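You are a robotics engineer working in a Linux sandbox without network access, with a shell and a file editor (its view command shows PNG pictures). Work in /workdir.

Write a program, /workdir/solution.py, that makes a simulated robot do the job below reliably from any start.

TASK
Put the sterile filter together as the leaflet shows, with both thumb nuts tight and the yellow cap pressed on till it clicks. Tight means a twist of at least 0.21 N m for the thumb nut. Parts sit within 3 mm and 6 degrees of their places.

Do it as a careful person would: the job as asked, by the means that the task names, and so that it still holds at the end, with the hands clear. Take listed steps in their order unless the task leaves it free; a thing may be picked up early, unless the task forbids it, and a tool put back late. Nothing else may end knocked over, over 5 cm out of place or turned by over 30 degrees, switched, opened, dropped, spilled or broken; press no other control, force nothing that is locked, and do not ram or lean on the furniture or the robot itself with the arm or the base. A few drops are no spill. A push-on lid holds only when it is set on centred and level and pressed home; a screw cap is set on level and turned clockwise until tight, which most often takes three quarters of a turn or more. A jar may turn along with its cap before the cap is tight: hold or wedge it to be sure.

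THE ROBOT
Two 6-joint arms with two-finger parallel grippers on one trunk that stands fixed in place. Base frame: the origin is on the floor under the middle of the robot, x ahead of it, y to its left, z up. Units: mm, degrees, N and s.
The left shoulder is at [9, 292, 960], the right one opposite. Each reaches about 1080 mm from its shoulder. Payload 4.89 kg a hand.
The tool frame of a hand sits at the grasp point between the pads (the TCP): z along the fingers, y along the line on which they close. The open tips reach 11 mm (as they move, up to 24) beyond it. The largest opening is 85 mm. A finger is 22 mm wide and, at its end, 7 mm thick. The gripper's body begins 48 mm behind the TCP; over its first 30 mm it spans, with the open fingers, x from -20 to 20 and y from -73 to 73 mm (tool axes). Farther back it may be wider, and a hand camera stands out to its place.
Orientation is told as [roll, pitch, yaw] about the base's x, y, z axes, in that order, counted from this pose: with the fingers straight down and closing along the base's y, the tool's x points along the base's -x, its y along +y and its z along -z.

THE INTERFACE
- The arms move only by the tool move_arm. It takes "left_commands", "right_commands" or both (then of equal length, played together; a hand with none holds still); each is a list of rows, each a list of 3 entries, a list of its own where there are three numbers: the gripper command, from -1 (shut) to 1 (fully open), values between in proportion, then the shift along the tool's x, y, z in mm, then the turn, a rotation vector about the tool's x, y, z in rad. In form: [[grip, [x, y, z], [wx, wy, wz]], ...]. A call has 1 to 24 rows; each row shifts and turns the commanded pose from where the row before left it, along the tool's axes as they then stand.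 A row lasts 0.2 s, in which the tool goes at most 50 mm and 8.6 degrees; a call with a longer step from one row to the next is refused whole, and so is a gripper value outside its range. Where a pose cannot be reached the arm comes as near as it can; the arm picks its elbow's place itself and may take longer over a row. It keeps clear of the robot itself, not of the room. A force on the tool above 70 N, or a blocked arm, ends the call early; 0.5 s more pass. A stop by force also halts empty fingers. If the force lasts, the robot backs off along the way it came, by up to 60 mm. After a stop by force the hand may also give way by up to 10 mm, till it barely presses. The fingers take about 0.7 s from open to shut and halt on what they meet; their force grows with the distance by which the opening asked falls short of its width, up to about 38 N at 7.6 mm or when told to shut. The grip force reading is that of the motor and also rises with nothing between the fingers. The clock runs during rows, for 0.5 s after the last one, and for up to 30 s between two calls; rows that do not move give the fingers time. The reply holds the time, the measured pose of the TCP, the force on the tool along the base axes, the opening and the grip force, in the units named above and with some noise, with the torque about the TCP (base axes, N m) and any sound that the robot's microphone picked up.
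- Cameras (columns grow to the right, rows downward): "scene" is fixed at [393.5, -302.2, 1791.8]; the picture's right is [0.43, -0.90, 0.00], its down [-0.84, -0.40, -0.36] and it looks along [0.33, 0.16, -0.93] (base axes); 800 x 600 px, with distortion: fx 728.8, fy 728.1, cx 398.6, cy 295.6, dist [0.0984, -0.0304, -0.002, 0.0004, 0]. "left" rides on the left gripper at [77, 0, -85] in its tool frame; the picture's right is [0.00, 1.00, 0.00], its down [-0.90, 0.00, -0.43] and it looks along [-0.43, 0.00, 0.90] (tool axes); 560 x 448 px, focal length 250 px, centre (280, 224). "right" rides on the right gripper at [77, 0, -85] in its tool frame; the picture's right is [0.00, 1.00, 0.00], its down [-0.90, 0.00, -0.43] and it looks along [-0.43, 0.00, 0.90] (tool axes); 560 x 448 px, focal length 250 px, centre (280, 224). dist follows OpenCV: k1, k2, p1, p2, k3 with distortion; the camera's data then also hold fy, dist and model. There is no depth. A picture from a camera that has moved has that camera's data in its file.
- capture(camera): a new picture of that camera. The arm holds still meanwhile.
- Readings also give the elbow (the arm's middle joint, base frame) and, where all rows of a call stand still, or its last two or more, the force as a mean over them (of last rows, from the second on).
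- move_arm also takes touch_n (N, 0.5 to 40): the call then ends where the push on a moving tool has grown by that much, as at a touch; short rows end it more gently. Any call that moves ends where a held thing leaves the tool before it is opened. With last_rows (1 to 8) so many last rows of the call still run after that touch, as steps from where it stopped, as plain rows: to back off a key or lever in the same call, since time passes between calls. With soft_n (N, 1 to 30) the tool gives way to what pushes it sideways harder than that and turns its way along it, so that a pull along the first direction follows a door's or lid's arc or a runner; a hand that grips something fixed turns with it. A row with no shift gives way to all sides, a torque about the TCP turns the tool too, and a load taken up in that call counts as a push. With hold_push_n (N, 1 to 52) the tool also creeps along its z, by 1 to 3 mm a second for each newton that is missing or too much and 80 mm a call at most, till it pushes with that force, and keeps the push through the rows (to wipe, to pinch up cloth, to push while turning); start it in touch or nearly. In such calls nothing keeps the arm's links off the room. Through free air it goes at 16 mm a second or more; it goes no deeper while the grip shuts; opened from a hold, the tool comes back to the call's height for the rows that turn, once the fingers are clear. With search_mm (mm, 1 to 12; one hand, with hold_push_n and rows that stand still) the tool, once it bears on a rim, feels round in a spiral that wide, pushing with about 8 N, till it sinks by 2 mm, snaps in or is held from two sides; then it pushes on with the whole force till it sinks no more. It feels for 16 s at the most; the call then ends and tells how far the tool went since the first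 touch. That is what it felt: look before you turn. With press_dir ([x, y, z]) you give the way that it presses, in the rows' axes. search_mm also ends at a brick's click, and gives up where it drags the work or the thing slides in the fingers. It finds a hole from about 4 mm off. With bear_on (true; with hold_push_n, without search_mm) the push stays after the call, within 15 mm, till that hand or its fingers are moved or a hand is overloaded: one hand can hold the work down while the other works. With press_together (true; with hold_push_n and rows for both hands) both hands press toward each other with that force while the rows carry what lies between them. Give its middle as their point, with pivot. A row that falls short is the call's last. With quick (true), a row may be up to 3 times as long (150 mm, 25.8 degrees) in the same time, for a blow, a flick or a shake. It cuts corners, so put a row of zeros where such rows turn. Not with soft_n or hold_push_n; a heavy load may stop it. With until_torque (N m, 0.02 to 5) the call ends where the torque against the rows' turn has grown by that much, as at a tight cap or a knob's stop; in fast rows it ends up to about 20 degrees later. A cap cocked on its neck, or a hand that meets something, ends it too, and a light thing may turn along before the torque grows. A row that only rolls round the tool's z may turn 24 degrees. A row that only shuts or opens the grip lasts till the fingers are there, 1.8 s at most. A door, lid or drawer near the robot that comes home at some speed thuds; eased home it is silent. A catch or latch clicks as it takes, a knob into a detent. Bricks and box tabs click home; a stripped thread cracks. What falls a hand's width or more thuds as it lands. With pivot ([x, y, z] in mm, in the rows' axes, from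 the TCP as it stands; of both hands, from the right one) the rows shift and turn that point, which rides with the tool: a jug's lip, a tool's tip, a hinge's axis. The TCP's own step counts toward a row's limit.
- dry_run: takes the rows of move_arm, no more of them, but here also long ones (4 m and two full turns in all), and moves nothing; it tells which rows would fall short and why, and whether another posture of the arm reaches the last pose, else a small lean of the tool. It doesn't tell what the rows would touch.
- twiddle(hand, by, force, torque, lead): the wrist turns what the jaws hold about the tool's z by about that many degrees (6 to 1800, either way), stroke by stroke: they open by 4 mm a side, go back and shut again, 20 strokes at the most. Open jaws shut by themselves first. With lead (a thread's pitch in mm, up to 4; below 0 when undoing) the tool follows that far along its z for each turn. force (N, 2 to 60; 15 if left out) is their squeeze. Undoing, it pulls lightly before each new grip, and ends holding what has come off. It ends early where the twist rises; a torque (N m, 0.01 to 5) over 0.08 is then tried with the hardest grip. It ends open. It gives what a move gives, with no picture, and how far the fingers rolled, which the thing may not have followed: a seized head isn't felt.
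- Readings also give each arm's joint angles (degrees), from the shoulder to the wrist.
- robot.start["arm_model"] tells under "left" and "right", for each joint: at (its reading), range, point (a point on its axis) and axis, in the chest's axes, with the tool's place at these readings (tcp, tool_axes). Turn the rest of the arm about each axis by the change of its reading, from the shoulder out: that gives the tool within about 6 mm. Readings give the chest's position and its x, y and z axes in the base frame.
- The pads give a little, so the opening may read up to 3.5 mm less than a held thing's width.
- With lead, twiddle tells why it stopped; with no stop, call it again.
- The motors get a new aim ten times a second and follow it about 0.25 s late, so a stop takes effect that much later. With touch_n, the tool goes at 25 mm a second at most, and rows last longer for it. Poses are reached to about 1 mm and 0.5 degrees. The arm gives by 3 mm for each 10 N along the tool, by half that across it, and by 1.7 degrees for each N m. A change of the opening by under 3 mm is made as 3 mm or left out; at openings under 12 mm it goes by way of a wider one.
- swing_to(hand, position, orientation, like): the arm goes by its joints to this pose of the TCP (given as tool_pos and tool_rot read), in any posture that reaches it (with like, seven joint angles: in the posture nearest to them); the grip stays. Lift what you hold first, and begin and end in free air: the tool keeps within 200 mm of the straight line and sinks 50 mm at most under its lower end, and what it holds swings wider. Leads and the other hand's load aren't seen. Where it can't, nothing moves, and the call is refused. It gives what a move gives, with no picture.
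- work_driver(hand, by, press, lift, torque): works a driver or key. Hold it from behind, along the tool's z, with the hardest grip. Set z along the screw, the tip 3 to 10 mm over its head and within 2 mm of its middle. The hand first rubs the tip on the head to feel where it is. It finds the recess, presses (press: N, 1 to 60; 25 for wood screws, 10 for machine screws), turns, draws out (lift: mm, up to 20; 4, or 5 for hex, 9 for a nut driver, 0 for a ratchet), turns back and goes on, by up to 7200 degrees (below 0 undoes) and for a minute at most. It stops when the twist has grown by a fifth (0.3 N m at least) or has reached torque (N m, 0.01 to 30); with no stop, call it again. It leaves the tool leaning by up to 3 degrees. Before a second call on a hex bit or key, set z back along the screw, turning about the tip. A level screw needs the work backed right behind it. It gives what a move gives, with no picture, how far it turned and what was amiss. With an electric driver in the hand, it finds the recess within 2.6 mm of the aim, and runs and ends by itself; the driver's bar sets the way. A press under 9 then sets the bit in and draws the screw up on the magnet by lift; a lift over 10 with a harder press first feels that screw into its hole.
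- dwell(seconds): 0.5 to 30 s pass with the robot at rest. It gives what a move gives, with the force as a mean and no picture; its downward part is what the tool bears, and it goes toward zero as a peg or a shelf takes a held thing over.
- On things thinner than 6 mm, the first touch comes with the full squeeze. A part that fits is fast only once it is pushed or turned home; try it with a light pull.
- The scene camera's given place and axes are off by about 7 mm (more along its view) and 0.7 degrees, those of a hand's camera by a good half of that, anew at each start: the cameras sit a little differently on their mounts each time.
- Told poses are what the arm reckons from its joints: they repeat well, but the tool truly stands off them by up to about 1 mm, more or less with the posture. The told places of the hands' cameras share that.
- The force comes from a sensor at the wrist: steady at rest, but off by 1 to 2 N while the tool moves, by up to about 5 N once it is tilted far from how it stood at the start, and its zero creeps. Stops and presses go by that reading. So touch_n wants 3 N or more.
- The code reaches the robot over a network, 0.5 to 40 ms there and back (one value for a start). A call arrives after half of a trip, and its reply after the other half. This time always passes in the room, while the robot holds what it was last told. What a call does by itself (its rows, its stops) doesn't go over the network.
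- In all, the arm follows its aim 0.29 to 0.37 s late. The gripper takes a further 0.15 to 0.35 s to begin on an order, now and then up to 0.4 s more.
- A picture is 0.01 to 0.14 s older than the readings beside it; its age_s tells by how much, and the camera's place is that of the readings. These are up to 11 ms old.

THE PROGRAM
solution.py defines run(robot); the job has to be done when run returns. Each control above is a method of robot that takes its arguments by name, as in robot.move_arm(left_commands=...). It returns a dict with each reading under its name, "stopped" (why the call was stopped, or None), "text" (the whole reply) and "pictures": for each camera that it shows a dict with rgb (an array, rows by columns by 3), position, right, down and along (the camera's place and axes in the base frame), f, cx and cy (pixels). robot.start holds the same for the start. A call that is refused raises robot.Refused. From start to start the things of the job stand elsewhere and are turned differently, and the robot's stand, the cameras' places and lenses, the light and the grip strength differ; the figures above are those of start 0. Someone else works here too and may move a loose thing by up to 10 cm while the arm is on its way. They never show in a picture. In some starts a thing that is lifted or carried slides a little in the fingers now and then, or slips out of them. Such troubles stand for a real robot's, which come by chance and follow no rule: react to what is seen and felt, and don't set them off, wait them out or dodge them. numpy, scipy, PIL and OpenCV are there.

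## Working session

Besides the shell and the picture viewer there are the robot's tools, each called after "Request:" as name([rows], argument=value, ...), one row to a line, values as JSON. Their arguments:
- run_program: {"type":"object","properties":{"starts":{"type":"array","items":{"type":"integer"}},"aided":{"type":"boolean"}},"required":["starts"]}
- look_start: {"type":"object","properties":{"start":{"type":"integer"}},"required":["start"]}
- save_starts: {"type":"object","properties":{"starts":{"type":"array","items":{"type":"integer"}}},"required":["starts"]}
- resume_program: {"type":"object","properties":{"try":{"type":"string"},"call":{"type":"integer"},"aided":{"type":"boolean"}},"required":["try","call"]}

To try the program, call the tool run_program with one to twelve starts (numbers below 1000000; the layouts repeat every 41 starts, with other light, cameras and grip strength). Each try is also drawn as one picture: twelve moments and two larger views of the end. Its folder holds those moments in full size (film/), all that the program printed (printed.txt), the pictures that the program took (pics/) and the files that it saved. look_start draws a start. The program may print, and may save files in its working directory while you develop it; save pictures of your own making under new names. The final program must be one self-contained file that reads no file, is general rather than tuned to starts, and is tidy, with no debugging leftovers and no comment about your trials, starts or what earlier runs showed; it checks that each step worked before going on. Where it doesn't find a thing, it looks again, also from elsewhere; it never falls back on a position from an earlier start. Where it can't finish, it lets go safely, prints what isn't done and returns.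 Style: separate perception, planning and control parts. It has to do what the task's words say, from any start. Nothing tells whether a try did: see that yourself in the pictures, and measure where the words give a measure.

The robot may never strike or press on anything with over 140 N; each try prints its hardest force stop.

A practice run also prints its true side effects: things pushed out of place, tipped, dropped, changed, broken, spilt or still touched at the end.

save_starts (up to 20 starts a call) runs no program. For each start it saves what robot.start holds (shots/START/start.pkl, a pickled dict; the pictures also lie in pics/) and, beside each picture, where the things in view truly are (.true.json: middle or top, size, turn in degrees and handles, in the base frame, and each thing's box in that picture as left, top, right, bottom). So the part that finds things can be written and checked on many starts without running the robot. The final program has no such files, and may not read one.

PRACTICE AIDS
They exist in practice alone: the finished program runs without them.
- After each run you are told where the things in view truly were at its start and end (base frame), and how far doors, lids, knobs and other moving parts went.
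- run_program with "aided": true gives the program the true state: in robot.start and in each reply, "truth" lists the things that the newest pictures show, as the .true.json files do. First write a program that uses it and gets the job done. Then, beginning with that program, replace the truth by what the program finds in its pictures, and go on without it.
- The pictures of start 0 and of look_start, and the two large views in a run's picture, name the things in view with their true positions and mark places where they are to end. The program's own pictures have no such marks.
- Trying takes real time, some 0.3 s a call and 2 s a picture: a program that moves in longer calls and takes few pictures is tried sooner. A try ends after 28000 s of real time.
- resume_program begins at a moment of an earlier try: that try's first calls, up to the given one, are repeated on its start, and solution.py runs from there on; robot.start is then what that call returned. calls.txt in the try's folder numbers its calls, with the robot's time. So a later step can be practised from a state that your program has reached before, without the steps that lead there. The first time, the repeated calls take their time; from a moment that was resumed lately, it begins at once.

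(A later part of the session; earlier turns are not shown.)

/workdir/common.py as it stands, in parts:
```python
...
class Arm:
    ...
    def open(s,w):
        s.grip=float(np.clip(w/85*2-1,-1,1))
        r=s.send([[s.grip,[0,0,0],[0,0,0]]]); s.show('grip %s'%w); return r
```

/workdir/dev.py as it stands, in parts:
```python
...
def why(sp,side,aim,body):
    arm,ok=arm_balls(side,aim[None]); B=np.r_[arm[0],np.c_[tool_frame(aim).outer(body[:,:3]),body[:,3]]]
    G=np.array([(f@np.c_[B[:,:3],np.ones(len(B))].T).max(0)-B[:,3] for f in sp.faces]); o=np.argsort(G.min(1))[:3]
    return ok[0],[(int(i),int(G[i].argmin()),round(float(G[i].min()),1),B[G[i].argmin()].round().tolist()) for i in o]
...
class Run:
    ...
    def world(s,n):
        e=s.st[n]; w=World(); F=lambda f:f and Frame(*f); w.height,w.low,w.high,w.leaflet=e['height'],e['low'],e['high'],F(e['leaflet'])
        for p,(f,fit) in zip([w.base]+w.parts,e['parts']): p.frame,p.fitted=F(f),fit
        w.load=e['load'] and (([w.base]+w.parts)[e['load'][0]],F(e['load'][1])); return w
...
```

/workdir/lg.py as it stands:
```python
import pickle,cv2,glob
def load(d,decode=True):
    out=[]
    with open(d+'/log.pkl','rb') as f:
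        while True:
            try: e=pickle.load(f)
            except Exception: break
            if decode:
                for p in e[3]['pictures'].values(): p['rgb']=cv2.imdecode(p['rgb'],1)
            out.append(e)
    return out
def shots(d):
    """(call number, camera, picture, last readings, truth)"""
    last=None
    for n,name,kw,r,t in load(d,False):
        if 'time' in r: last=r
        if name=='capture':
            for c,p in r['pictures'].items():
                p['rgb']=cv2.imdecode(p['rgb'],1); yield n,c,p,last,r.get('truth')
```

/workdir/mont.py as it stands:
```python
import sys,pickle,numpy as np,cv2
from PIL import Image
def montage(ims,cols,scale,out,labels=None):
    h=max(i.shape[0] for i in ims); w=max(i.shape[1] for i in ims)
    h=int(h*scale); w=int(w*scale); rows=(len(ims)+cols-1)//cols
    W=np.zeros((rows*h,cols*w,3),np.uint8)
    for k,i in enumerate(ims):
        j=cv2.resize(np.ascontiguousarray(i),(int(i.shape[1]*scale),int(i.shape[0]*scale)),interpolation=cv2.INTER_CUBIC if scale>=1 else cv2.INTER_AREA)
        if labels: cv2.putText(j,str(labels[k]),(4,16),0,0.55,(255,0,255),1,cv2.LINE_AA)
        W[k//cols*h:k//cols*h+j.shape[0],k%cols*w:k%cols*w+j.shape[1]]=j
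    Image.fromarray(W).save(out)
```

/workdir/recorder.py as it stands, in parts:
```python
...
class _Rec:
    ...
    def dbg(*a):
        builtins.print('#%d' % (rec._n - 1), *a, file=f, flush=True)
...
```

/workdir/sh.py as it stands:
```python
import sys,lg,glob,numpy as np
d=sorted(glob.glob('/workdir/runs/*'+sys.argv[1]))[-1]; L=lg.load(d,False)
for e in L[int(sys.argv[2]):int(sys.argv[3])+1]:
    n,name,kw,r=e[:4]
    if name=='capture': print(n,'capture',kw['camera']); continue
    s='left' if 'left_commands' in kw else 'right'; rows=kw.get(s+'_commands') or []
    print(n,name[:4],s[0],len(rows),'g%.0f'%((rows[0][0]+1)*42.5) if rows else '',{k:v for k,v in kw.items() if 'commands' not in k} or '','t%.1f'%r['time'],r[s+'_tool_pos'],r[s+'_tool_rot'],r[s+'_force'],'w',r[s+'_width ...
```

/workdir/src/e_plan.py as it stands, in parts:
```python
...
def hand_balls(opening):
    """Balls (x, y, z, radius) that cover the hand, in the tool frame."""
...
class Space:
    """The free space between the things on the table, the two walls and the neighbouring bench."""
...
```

```bash
cd /workdir; cat > dl.sh <<'E'
#!/bin/sh
awk -v a=$2 -v b=$3 '{n=substr($1,2)+0} n>=a && n<=b' /workdir/runs/$1/dbg.txt | cut -c1-${4:-170}
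E
chmod +x dl.sh; ./dl.sh 021_start3 112 150; python3 sh.py 021_start3 118 124;  ./dl.sh 021_start3 550 600;  python3 sh.py 021_start3 557 563; ./dl.sh 021_start11 135 160; ./dl.sh 021_start12 495 506 300;  ./dl.sh 021_start12 560 576
```

```text
#116 filter [794.92 -58.16] 93.37 1.00 0.79 [0.12 0.09 0.1 ]
#116 pose support disc 2 [794.93 -58.32 789.56] [-0.04 -0.09  1.  ] 0.77 1.00 True
#116 noted support disc [-0.75  0.31  2.56] 2.2 40.4 True False
#120 take membrane ring right [673.91  28.11 761.93   0.     0.  ] 74 [673.91  28.11] [672.96  28.02]
#122 gripped right [672.96  28.02 761.93   0.     0.  ] 0.0 47.7 0.0 [ 0.12  0.38 21.94]
#124 Trying again: the membrane ring could not be gripped
#129 filter [795.14 -58.01] 93.44 1.00 0.78 [0.13 0.08 0.09]
#132 filter [795.31 -58.08] 93.47 1.00 0.78 [0.12 0.08 0.09]
#144 blob membrane ring [692.   -56.   748.96] 0.65
118 move r 5 g74  t203.5 [744.3, 22.3, 941.3] [0.0, 0.4, 74.9] [0.7, -0.2, -0.1] w 74.5 0.1  
119 move r 13 g74  t206.7 [674.1, 27.5, 819.8] [-0.4, 0.2, 0.4] [0.6, -0.7, -0.1] w 74.5 0.0  
120 capture right
121 move r 12 g74 {'touch_n': 7} t209.8 [673.0, 27.6, 761.9] [0.1, -0.2, -0.1] [0.9, -0.6, 0.4] w 74.5 0.0  
122 move r 1 g47  t211.2 [673.0, 27.6, 761.9] [0.1, -0.2, -0.1] [0.7, -0.7, 0.8] w 47.7 0.0  
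123 move r 1 g74  t212.7 [673.0, 27.6, 761.9] [0.1, -0.2, -0.1] [1.1, -0.8, 0.8] w 74.5 0.1  
124 move r 5 g74  t214.3 [673.1, 28.2, 819.9] [0.1, -0.3, -0.1] [0.6, -0.2, -0.4] w 74.5 0.0  
#553 twiddle the twist at the wrist rose to the torque asked for 370.0 [-0.36 -0.17 -7.38 31.1  -0.5 ]
#558 filter [795.31 -57.96] 93.43 1.00 0.49 [0.15 0.12 0.13]
#558 pose thumb nut 2 [ 798.1  -118.03  880.42] [0.05 0.02 1.  ] 0.74 1.00 True
#558 noted thumb nut [ 0.04  0.42 -0.55] 0.8 131.7 True False
#561 Trying again: stopped in row 5 (right hand): the arm was blocked; the commanded pose is now the measured one
#566 filter [795.19 -58.17] 93.45 1.00 0.44 [0.14 0.09 0.11]
#570 take thumb nut right [ 971.43 -454.26  767.29  -65.     -6.  ] 48 [ 972.19 -455.91] [ 971.16 -455.17]
#577 gripped right [ 970.39 -453.52  767.29  -65.     -6.  ] 0 30.0 32.8 [-0.67  0.25 26.14]
#578 Trying again: stopped in row 4 (right hand): the arm was blocked; the commanded pose is now the measured one
#588 filter [795.35 -58.06] 93.47 1.00 0.44 [0.15 0.09 0.11]
#592 take thumb nut right [ 853.57 -344.36  767.38    0.      0.  ] 48 [ 853.57 -344.36] [ 852.93 -343.45]
#595 gripped right [ 852.93 -343.45  767.38    0.      0.  ] 0.0 30.0 34.1 [-0.18  0.24 27.03]
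#596 held thumb nut [-0.   -0.16 -0.62] 0.6 0.83
#597 way [[853, -344, 786, 0, 0], [707, -230, 786, 0, 0], [650, 49, 786, -27, 0], [768, 73, 786, -27, 0], [768, 73, 926, -27, 0], [792, 2, 926, -27, 0]]
557 move r 11 g44  t1167.5 [799.2, -117.9, 942.3] [0.0, 0.0, -29.9] [0.0, -1.1, 0.4] w 44.1 0.1  
558 capture right
559 move r 1 g48  t1169.5 [799.2, -117.9, 942.3] [0.0, 0.0, -29.9] [0.1, -1.2, 0.2] w 48.1 0.0  
560 move r 13 g48  t1174.1 [900.2, -452.5, 825.8] [0.1, -6.2, -65.1] [0.4, -1.0, -0.3] w 48.1 0.1  
561 move r 5 g48  t1175.5 [959.8, -452.8, 825.9] [-0.1, -6.1, -65.1] [0.0, -0.2, 0.0] w 48.1 0.1 row 5 (right hand): the arm was blocked; the commanded pose is n 
562 move r 5 g48  t1177.3 [889.7, -450.0, 825.8] [0.0, -6.1, -65.1] [0.1, -0.7, -0.3] w 48.1 0.0  
563 move r 14 g48  t1180.7 [810.3, -66.8, 942.3] [-0.2, -11.9, -30.0] [-0.4, -1.8, -0.6] w 48.1 0.0  
#144 blob membrane ring [ 732.   -160.    786.14] 0.66
#144 blob membrane ring [ 708.   -172.    852.14] 0.35
#156 pose membrane ring 5 [ 734.12 -159.2   781.4 ] [ 0.66 -0.47 -0.58] 0.57 1.00 True
#156 noted membrane ring [ 29.67  33.32 -17.67] 22.8 13.4 False True
#156 Stopped because the membrane ring lies where no hand can grip it. Not done: membrane ring, barrel, seal, head plate, thumb nut, thumb nut, cap
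#497 take thumb nut right [ 882.77 -352.93  767.1     0.      0.  ] 48 [ 882.77 -352.93] [ 882.4  -353.58]
#500 gripped right [ 882.4  -353.58  767.1     0.      0.  ] 0.0 29.2 38.1 [-0.25  0.47 27.51]
#501 held thumb nut [-0.    0.04 -0.4 ] 0.4 1.00
#502 way [[882, -353, 785, 0, 0], [864, -315, 785, 27, 0], [864, -315, 926, 27, 0], [886, -244, 926, 27, 0]]
#504 held thumb nut [0.   0.04 0.03] 0.0 1.00
#561 take thumb nut right [ 976.75 -488.31  767.35  -75.    -21.  ] 48 [ 978.36 -494.34] [ 978.36 -495.99]
#563 gripped right [ 976.74 -489.96  767.35  -75.    -21.  ] 0 29.6 38.3 [ 4.3   0.22 28.13]
#571 take thumb nut right [ 905.48 -394.4   767.1     0.      0.  ] 48 [ 905.48 -394.4 ] [ 905.48 -394.52]
#573 gripped right [ 905.48 -394.52  767.1     0.      0.  ] 0.0 29.6 31.9 [ 0.37 -0.12 27.71]
#574 held thumb nut [ 0.    0.04 -0.31] 0.3 0.96
#575 Trying again: there is no room to fit the thumb nut
```

```bash
cd /workdir; cat > tmp/t23.py <<'E'
exec(open('/workdir/dev.py').read())
R=Run('021_start3'); w=R.world(570); print(w.low,w.high,w.leaflet.origin,w.leaflet.yaw); sp=Space(w)
for n in (560,561,568,569,571,577,578):
    r=R.log[n][3]; a=np.r_[r['right_tool_pos'],r['right_tool_rot'][2],r['right_tool_rot'][1]]; print(n,a,r['right_joint angles'],r['right_elbow'],why(sp,'right',a,hand_balls(48)))
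print(R.log[561][2]); print(R.log[578][2]); print(R.log[561][3]['text'][:300])
E
python3 tmp/t23.py; python3 sh.py 021_start3 567 581; cat runs/021_start3/printed.txt | tail -3
```

```text
[ 608. -588.] [1096.  228.] [ 908.   -192.    739.96] 0.0
560 [ 900.2 -452.5  825.8  -65.1   -6.2] [-9.9, 55.8, 0.0, 54.8, 114.3, 95.0, 55.1] [407.9, -473.9, 1199.0] (np.True_, [(0, 2, 8.6, [765.0, -558.0, 1060.0, 41.0]), (20, 23, 24.4, [934.0, -428.0, 857.0, 15.0]), (2, 9, 27.8, [588.0, -505.0, 1129.0, 50.0])])
561 [ 959.8 -452.8  825.9  -65.1   -6.1] [-9.3, 67.5, 0.0, 31.6, 102.5, 95.1, 55.7] [449.1, -476.1, 1123.0] (np.True_, [(20, 25, 3.2, [994.0, -427.0, 907.0, 22.0]), (0, 2, 6.6, [826.0, -560.0, 1061.0, 41.0]), (2, 1, 31.8, [447.0, -483.0, 1124.0, 68.0])])
568 [ 901.4 -451.2  824.2  -64.8   -5.8] [-9.9, 56.2, 0.0, 54.3, 113.9, 94.7, 54.8] [409.0, -474.1, 1196.0] (np.True_, [(0, 2, 8.3, [767.0, -559.0, 1059.0, 41.0]), (20, 23, 22.3, [935.0, -426.0, 855.0, 15.0]), (2, 9, 27.6, [590.0, -505.0, 1128.0, 50.0])])
569 [ 971.5 -452.1  825.8  -64.9   -5.9] [-9.2, 70.8, 0.0, 25.0, 99.1, 94.8, 55.6] [457.0, -476.8, 1099.9] (np.True_, [(20, 25, 2.7, [1006.0, -427.0, 907.0, 22.0]), (0, 2, 6.2, [839.0, -561.0, 1061.0, 41.0]), (2, 1, 31.1, [456.0, -484.0, 1100.0, 68.0])])
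571 [ 971.9 -452.2  768.2  -65.    -6. ] [-9.2, 73.5, 0.0, 28.1, 105.0, 94.9, 55.6] [463.2, -478.0, 1080.7] (np.True_, [(20, 44, 0.0, [967.0, -441.0, 886.0, 39.0]), (0, 2, 6.5, [839.0, -561.0, 1003.0, 41.0]), (18, 28, 7.1, [948.0, -465.0, 751.0, 4.0])])
577 [ 970.4 -452.4  766.3  -65.1   -6.1] [-9.2, 72.8, 0.0, 29.7, 106.0, 94.9, 55.7] [462.0, -477.8, 1086.0] (np.True_, [(20, 44, 0.0, [965.0, -441.0, 884.0, 39.0]), (0, 2, 6.7, [837.0, -560.0, 1001.0, 41.0]), (18, 14, 8.6, [996.0, -442.0, 749.0, 4.0])])
578 [ 970.2 -451.   772.6  -64.9   -5.7] [-9.2, 72.7, 0.0, 29.0, 105.0, 94.6, 55.5] [462.0, -478.2, 1087.0] (np.True_, [(20, 44, 0.2, [965.0, -440.0, 890.0, 39.0]), (0, 2, 6.5, [838.0, -560.0, 1008.0, 41.0]), (18, 28, 8.6, [946.0, -464.0, 756.0, 4.0])])
{'right_commands': [[0.12941176470588234, [-5.2523, 10.5382, 0.6257], [0.0010278, 0.0003492, -0.0001732]], [0.12941176470588234, [-10.5088, 21.0759, 1.2261], [-3.69e-05, 0.0006983, -0.0003468]], [0.12941176470588234, [-10.5169, 21.0722, 1.2196], [-3.67e-05, 0.0006983, -0.0003469]], [0.12941176470588234, [-5.2625, 10.5342, 0.6065], [-1.83e-05, 0.0003491, -0.0001734]], [0.12941176470588234, [0.0, 0.0, 0.0], [0.0, 0.0, 0.0]]]}
{'right_commands': [[-0.5058823529411764, [-0.8795, 0.0227, -4.782], [-0.0034907, -0.0004363, 8e-07]], [-0.5058823529411764, [-1.7632, 0.0789, -9.563], [-0.0, -0.0008727, -0.0]], [-0.5058823529411764, [-0.8858, 0.0394, -4.7807], [0.0, -0.0004363, 0.0]], [-0.5058823529411764, [0.0, 0.0, 0.0], [0.0, 0.0, 0.0]]]}
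time: 1175.5
left_tool_pos: [450.1, 330.1, 1070.8]
left_tool_rot: [0.2, -0.1, -0.1]
left_force: [-1.1, -0.1, 0.5]
left_torque: [0.01, -0.1, 0.0]
left_width: 85.1
left_grasp_force: 0.0
left_joint angles: [-6.5, -15.1, 0.0, 113.6, 98.6, 90.2, -6.6]
left_elbow: [-48.9, 401.0, 1370.1]
right_tool_pos: [9
567 move r 1 g48  t1185.0 [810.3, -49.9, 942.1] [-0.3, -12.1, 30.1] [0.3, -0.7, -0.5] w 48.1 0.1  
568 move r 15 g48  t1190.3 [901.4, -451.2, 824.2] [0.0, -5.8, -64.8] [0.0, 0.2, 0.7] w 48.1 0.0  
569 move r 5 g48  t1192.2 [971.5, -452.1, 825.8] [0.0, -5.9, -64.9] [-1.2, -0.7, 0.1] w 48.1 0.1  
570 capture right
571 move r 12 g48 {'touch_n': 7} t1195.3 [971.9, -452.2, 768.2] [0.1, -6.0, -65.0] [-0.1, -0.6, 0.5] w 48.1 0.1  
572 move r 4 g48  t1196.7 [970.7, -451.8, 766.4] [0.1, -5.9, -64.9] [-0.3, -0.8, 0.1] w 48.1 0.1  
573 move r 4 g48  t1198.1 [970.3, -451.9, 766.1] [0.0, -5.9, -64.8] [-0.2, -0.6, 0.2] w 48.1 0.0  
574 move r 4 g48  t1199.5 [970.1, -454.4, 766.5] [-0.2, -6.4, -65.0] [-0.3, -0.3, 0.3] w 48.1 0.0  
575 move r 4 g48  t1200.9 [969.7, -452.2, 765.8] [-0.1, -5.9, -65.1] [-0.7, -1.6, 0.3] w 48.1 0.0  
576 move r 4 g48  t1202.3 [969.6, -452.2, 765.9] [-0.2, -5.9, -65.0] [-0.3, -1.3, 0.6] w 48.1 0.0  
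577 move r 1 g21  t1203.5 [970.4, -452.4, 766.3] [0.1, -6.1, -65.1] [0.4, -0.9, 2.2] w 30.0 32.8  
578 move r 4 g21  t1204.7 [970.2, -451.0, 772.6] [0.2, -5.7, -64.9] [-0.2, -1.1, -0.5] w 30.0 32.1 row 4 (right hand): the arm was blocked; the commanded pose is n 
579 move r 11 g21  t1209.0 [899.7, -449.5, 953.5] [-0.1, -5.6, -64.9] [0.5, -0.6, -0.2] w 30.0 31.6  
580 move r 11 g21  t1211.9 [852.1, -341.8, 784.5] [0.0, -6.2, -64.9] [0.1, -0.7, 0.9] w 30.0 32.3  
581 move r 16 g21 {'touch_n': 4} t1215.5 [852.1, -341.2, 766.4] [-0.1, -6.2, -64.9] [-1.0, -0.6, 0.8] w 30.0 32.3 row 15 (right hand): the force on the tool changed by as much as 
#665 HOPELESS the thumb nut is not to be found
#687 Trying again: SABOTAGE cap 0.68
#784 The filter is assembled.
```

```bash
cd /workdir && ls && wc -l src/*.py && cat src/a_head.py src/b_view.py
```

```text
__pycache__
bak
build.sh
cal0.py
cal1.py
common.py
dev.py
dims.py
dl.sh
e1.py
e2.py
e3.py
e4.py
e5.py
e6.py
ed.py
inhand.py
lg.py
mont.py
ortho.py
pics
pp.sh
recorder.py
runs
sab1.py
sab2.py
sh.py
shots
solution.py
src
start0
summ.py
tl.py
tmp
  142 src/a_head.py
  153 src/b_view.py
  237 src/c_find.py
  116 src/c_pose.py
  173 src/d_world.py
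  497 src/e_plan.py
  120 src/f_control.py
  436 src/g_job.py
 1874 total
"""Puts the sterile filter together.

Perception turns hand-camera pictures into poses, planning finds grasps and
collision-free ways, control moves the arms, and the job strings the steps together.
Units are mm, degrees, N and N m; heights of the filter count from the table top.
"""
import heapq
import itertools
from contextlib import suppress
from dataclasses import dataclass, field, replace
from functools import partial

import cv2
import numpy as np
from scipy import ndimage
from scipy.optimize import least_squares
from scipy.spatial import ConvexHull
from scipy.spatial.transform import Rotation


# ======================================================================================
# Dimensions
# ======================================================================================

@dataclass(frozen=True)
class Kind:
    """The shape and look of a part, and where it is seated."""
    name: str
    width: float        # across the fingers; the diameter of a round part
    length: float
    height: float       # of the main body
    colour: str
    seat: float         # height of its underside in the finished filter

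    @property
    def is_round(self):
        return self.length == self.width


BASE = Kind("base", 100, 160, 14, "metal", 0)
DISC = Kind("support disc", 46, 46, 14, "beige", 40)
RING = Kind("membrane ring", 56, 56, 14, "blue", 48)
BARREL = Kind("barrel", 56, 56, 55, "metal", 57)
SEAL = Kind("seal", 54, 54, 14, "red", 109)
PLATE = Kind("head plate", 56, 148, 10, "metal", 123)
NUT = Kind("thumb nut", 30, 30, 16, "black", 133)
CAP = Kind("cap", 20, 20, 18, "yellow", 139)
ORDER = (DISC, RING, BARREL, SEAL, PLATE, NUT, NUT, CAP)
REVERSIBLE = (DISC, RING)
# How far a part goes over or into its mate before it rests, and how far it is then screwed or pressed on.
LEAD_IN = {DISC: 3, RING: 6, BARREL: 5, SEAL: 3, PLATE: 24, NUT: 7, CAP: 10}
SEAT_TRAVEL = {NUT: 7, CAP: 2}

CUP_RADIUS, CUP_HEIGHT = 31.0, 43.0
DRAIN_RADIUS, DRAIN_HEIGHT = 3.5, 40.0
STUD_OFFSET, STUD_HEIGHT, COLLAR_RADIUS = 60.0, 147.0, 8.0
PLATE_CHAMFER, PLATE_HOLE_RADIUS, NIPPLE_HEIGHT = 12.0, 4.75, 28.0
THREAD_PITCH, THREAD_START = 1.25, 140.0
LEAFLET_WIDTH, LEAFLET_DEPTH, LEAFLET_HEIGHT, LEAFLET_LEAN = 420.0, 193.0, 265.0, 135.0
BENCH_HEIGHT = 740.0    # the standard height; the true one is measured with the camera

CAMERA_PLACE = np.array([77.0, 0.0, -83.6])
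CAMERA_AXES = np.array([[0, -0.90259, -0.4305], [1, 0, 0], [0, -0.4305, 0.90259]])
UP = np.array([0.0, 0.0, 1.0])


class Trouble(Exception):
    """A step did not work, but may if it is tried again."""


class Hopeless(Exception):
    """The job cannot be finished."""


def about_z(degrees):
    c, s = np.cos(np.radians(degrees)), np.sin(np.radians(degrees))
    return np.array([[c, -s, 0], [s, c, 0], [0, 0, 1]])


def wrapped(degrees, period=360):
    return (degrees + period / 2) % period - period / 2


def fingertip_reach(opening):
    """How far the fingertips stand out beyond the TCP at this opening."""
    return np.sqrt(57.15 ** 2 - (opening / 2 - 5) ** 2) - 32.85


def box_corners(xs, ys, zs):
    return np.array(list(itertools.product(xs, ys, zs)), float)


def circle(radius, height, count=48):
    angles = np.arange(count) * 2 * np.pi / count
    return np.c_[radius * np.cos(angles), radius * np.sin(angles), np.full(count, height)]


def bounding_planes(corners):
    """The planes that touch a convex solid on its faces and along its sharp edges."""
    hull = ConvexHull(corners)
    faces = hull.equations[:, :3]
    edges = (faces[:, None] + faces[hull.neighbors]).reshape(-1, 3)
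    lengths = np.linalg.norm(edges, axis=1, keepdims=True)
    normals = np.unique(np.r_[faces, (edges / lengths)[lengths[:, 0] < 1.9]].round(4) + 0.0, axis=0)
    return np.c_[normals, -(corners @ normals.T).max(axis=0)]


def height_over(planes, points):
    """How far points lie outside a convex solid, given by its bounding planes."""
    return (points @ planes[:, :3].T + planes[:, 3]).max(axis=-1)


@dataclass
class Frame:
    """A rigid pose. A part's frame sits under its middle, with x along its length."""
    origin: np.ndarray
    axes: np.ndarray = field(default_factory=lambda: np.eye(3))

    @staticmethod
    def upright(x, y, z, yaw=0.0):
        return Frame(np.array([x, y, z], float), about_z(yaw))

    @property
    def yaw(self):
        return np.degrees(np.arctan2(self.axes[1, 0], self.axes[0, 0]))

    def outer(self, points):
        return np.asarray(points, float) @ self.axes.T + self.origin

    def inner(self, points):
        return (np.asarray(points, float) - self.origin) @ self.axes

    def inverse(self):
        return Frame(-self.origin @ self.axes, self.axes.T)

    def __matmul__(self, other):
        return Frame(self.outer(other.origin), self.axes @ other.axes)

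    def nudged(self, step):
        """Shifted by step[:3] and turned by step[3:], both in its own axes."""
        turn = Rotation.from_rotvec(np.radians(step[3:])).as_matrix()
        return self @ Frame(np.asarray(step[:3], float), turn)


# ======================================================================================
# Perception
# ======================================================================================

TABLE_GREENNESS = 0.12  # by how much the table is greener than grey, in log colour


def ramp(value, zero, one):
    return np.clip((value - zero) / (one - zero), 0, 1)


def sample(image, pixels):
    return ndimage.map_coordinates(image, [pixels[..., 1], pixels[..., 0]], order=1, mode="constant")


def look_up(image, pixels):
    """Like sample, but coarser and quicker, for a 2-D array of pixels."""
    return cv2.remap(image, np.clip(pixels, -9, 9999).astype(np.float32), None, cv2.INTER_LINEAR)


class Camera:
    """A hand camera: how it truly sits on its hand, and how it renders the table's green."""

    def __init__(self):
        self.error = np.zeros(6)
        self.calibrated = False
        self.table_hue = None

    def mount(self, error=None):
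        return Frame(CAMERA_PLACE, CAMERA_AXES).nudged(self.error if error is None else error)


class View:
    """A picture from a hand camera, with its geometry and colour maps."""

    def __init__(self, camera, picture, tcp, opening):
        self.camera, self.opening = camera, opening
        self.rgb = np.asarray(picture["rgb"])
        self.focal, self.centre = picture["f"], np.array([picture["cx"], picture["cy"]])
        told = np.array([picture["right"], picture["down"], picture["along"]]).T
        axes = Rotation.from_matrix(told @ CAMERA_AXES.T).as_matrix()
        self.tool = Frame(np.array(tcp, float), axes)
        self._read_colours()

    def eye(self, error=None):
        return self.tool @ self.camera.mount(error)

    def project(self, points, error=None):
        local = self.eye(error).inner(points)
        return self.centre + self.focal * local[..., :2] / np.maximum(local[..., 2:], 1.0)

    def scale(self, point):
        """Pixels per mm at a point."""
        return self.focal / max(self.eye().inner(point)[2], 1.0)

    def clear(self, solids=()):
        """1 where neither the hand nor any of these convex solids is in the picture."""
        hand = [self.tool.outer(box) for box in hand_boxes(self.opening)]
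        return self._outside(hand, 2 if self.camera.calibrated else 12) * self._outside(solids, 2)

    def _outside(self, solids, margin):
        mask = np.ones(self.rgb.shape[:2], np.uint8)
        for corners in solids:
            pixels = np.clip(self.project(corners), -20000, 20000)
            cv2.fillConvexPoly(mask, cv2.convexHull(pixels.round().astype(np.int32)), 0)
        return np.float32(cv2.erode(mask, np.ones((3, 3)), iterations=margin))

    def from_above(self, images, grid, height):
        """The images as they fall on a grid of (x, y) places at this height."""
        pixels = self.project(np.dstack([grid, np.full(grid.shape[:2], height)]))
        return [look_up(image, pixels) for image in images]

    def _read_colours(self):
        """Greenness, warmth and brightness against the table's, which takes out the colour cast."""
        red, green, blue = cv2.split(np.log(cv2.GaussianBlur(self.rgb.astype(np.float32), (0, 0), 1) + 8))
        hue = np.dstack([green - (red + blue) / 2, red - blue])
        light = (red + green + blue) / 3
        hues = hue[self.clear() > 0][::7]
        table = self.camera.table_hue
        if table is None:
            table = np.median(hues[abs(hues[:, 0] - np.percentile(hues[:, 0], 91)) < 0.02], axis=0)
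        for _ in range(3):
            alike = (abs(hues - table) < (0.04, 0.08)).all(axis=1)
            if alike.mean() > 0.03:
                table = np.median(hues[alike], axis=0)
        if self.camera.table_hue is None:
            self.camera.table_hue = table
        self.table_hue = table
        self.greenness, self.warmth = cv2.split(hue - table)
        weight = cv2.resize(self.likeness("green"), None, fx=0.125, fy=0.125, interpolation=cv2.INTER_AREA) ** 4
        coarse = cv2.resize(light, weight.shape[::-1], interpolation=cv2.INTER_AREA)
        overall = (weight * coarse).sum() / (weight.sum() + 1e-6)
        nearby = ((cv2.GaussianBlur(weight * coarse, (0, 0), 3) + 0.01 * overall)
                  / (cv2.GaussianBlur(weight, (0, 0), 3) + 0.01))
        self.table_light = cv2.resize(nearby, light.shape[::-1])
        self.brightness = light - self.table_light

    def likeness(self, colour):
        """How much each pixel is of this colour, from 0 to 1."""
        greenness, warmth = self.greenness, self.warmth
        if colour == "green":
            return ramp(greenness, -0.09, -0.035) * ramp(greenness, 0.25, 0.15) * ramp(abs(warmth), 0.24, 0.14)
        if colour == "metal":
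            return ramp(greenness, -0.035, -0.09) * ramp(abs(warmth), 0.24, 0.14) * ramp(self.brightness, -0.8, -0.55)
        if colour == "black":
            return ramp(greenness, -0.02, -0.07) * ramp(abs(warmth), 0.4, 0.25) * ramp(self.brightness, -0.4, -0.7)
        if colour == "beige":
            return (ramp(warmth, 0.12, 0.24) * ramp(warmth, 0.8, 0.6) * ramp(greenness, -0.2, -0.12)
                    * ramp(self.brightness, -0.7, -0.4))
        if colour == "blue":
            return ramp(warmth, -0.12, -0.3)
        if colour == "red":
            return ramp(warmth, 0.5, 0.8) * ramp(greenness, -0.2, -0.32)
        return ramp(warmth, 0.6, 0.9) * ramp(greenness, -0.08, 0.04)

    def edges(self, speckled):
        """Two maps that hold the cosine and sine of twice the direction across each edge, faint or strong.

        For a speckled thing only changes of hue count.
        """
        image = np.log(self.rgb + np.float32(20))
        image = cv2.GaussianBlur(np.dstack([np.clip(self.warmth, -0.1, 0.3)] * 3) if speckled else image, (0, 0), 0.8)
        dy, dx = np.gradient(image, axis=(0, 1))
        xx, yy, xy = (cv2.GaussianBlur((a * b).mean(axis=2), (0, 0), 0.7) for a, b in ((dx, dx), (dy, dy), (dx, dy)))
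        strength = np.sqrt(xx + yy)
        around = cv2.GaussianBlur(strength, (0, 0), 3) + 0.5 * np.median(strength)
        return np.dstack([xx - yy, 2 * xy]) / (2 * strength * around + 1e-9)[..., None]

    def contrast(self, colour):
        """A map that drops by about 1 across the outline of a thing of this colour.

        It is linear in the pixel values, so blur does not shift the outline.
        """
        cast, warm = self.table_hue[0] - TABLE_GREENNESS, self.table_hue[1] / 2 + 0.01
        mix = {"metal": (4.2, -8.4, 4.2), "black": (-0.55, -0.55, -0.55), "beige": (3.5, -1.5, -2),
               "blue": (-0.5, -1, 1.5), "red": (1.2, -1.2, 0), "yellow": (0.8, 0, -0.8)}[colour]
        balanced = np.float32(mix * np.exp([-warm, -cast, warm]))
        return ((self.rgb + np.float32(8)) @ balanced) * np.exp(-self.table_light)


def hand_boxes(opening):
    """Convex solids, in the tool frame, that cover the hand as its own camera sees it."""
    tip, half = fingertip_reach(opening), opening / 2
    boxes = [box_corners((-20, 20), (-32, 32), (-85, -52))]
    for side in (-1, 1):
        pad = box_corners((-11, 11), (side * half, side * (half + 8)), (tip - 38, tip))
        back = box_corners((-11, 11), (side * (half + 15),), (tip - 38, tip - 8))
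        knuckle = box_corners((-15, 15), (side * half, side * (half + 31)), (tip - 60, tip - 40))
        root = box_corners((-20, 20), (side * 4, side * 60), (-85,))
        boxes += [np.r_[pad, back], np.r_[knuckle, root]]
    return boxes
```

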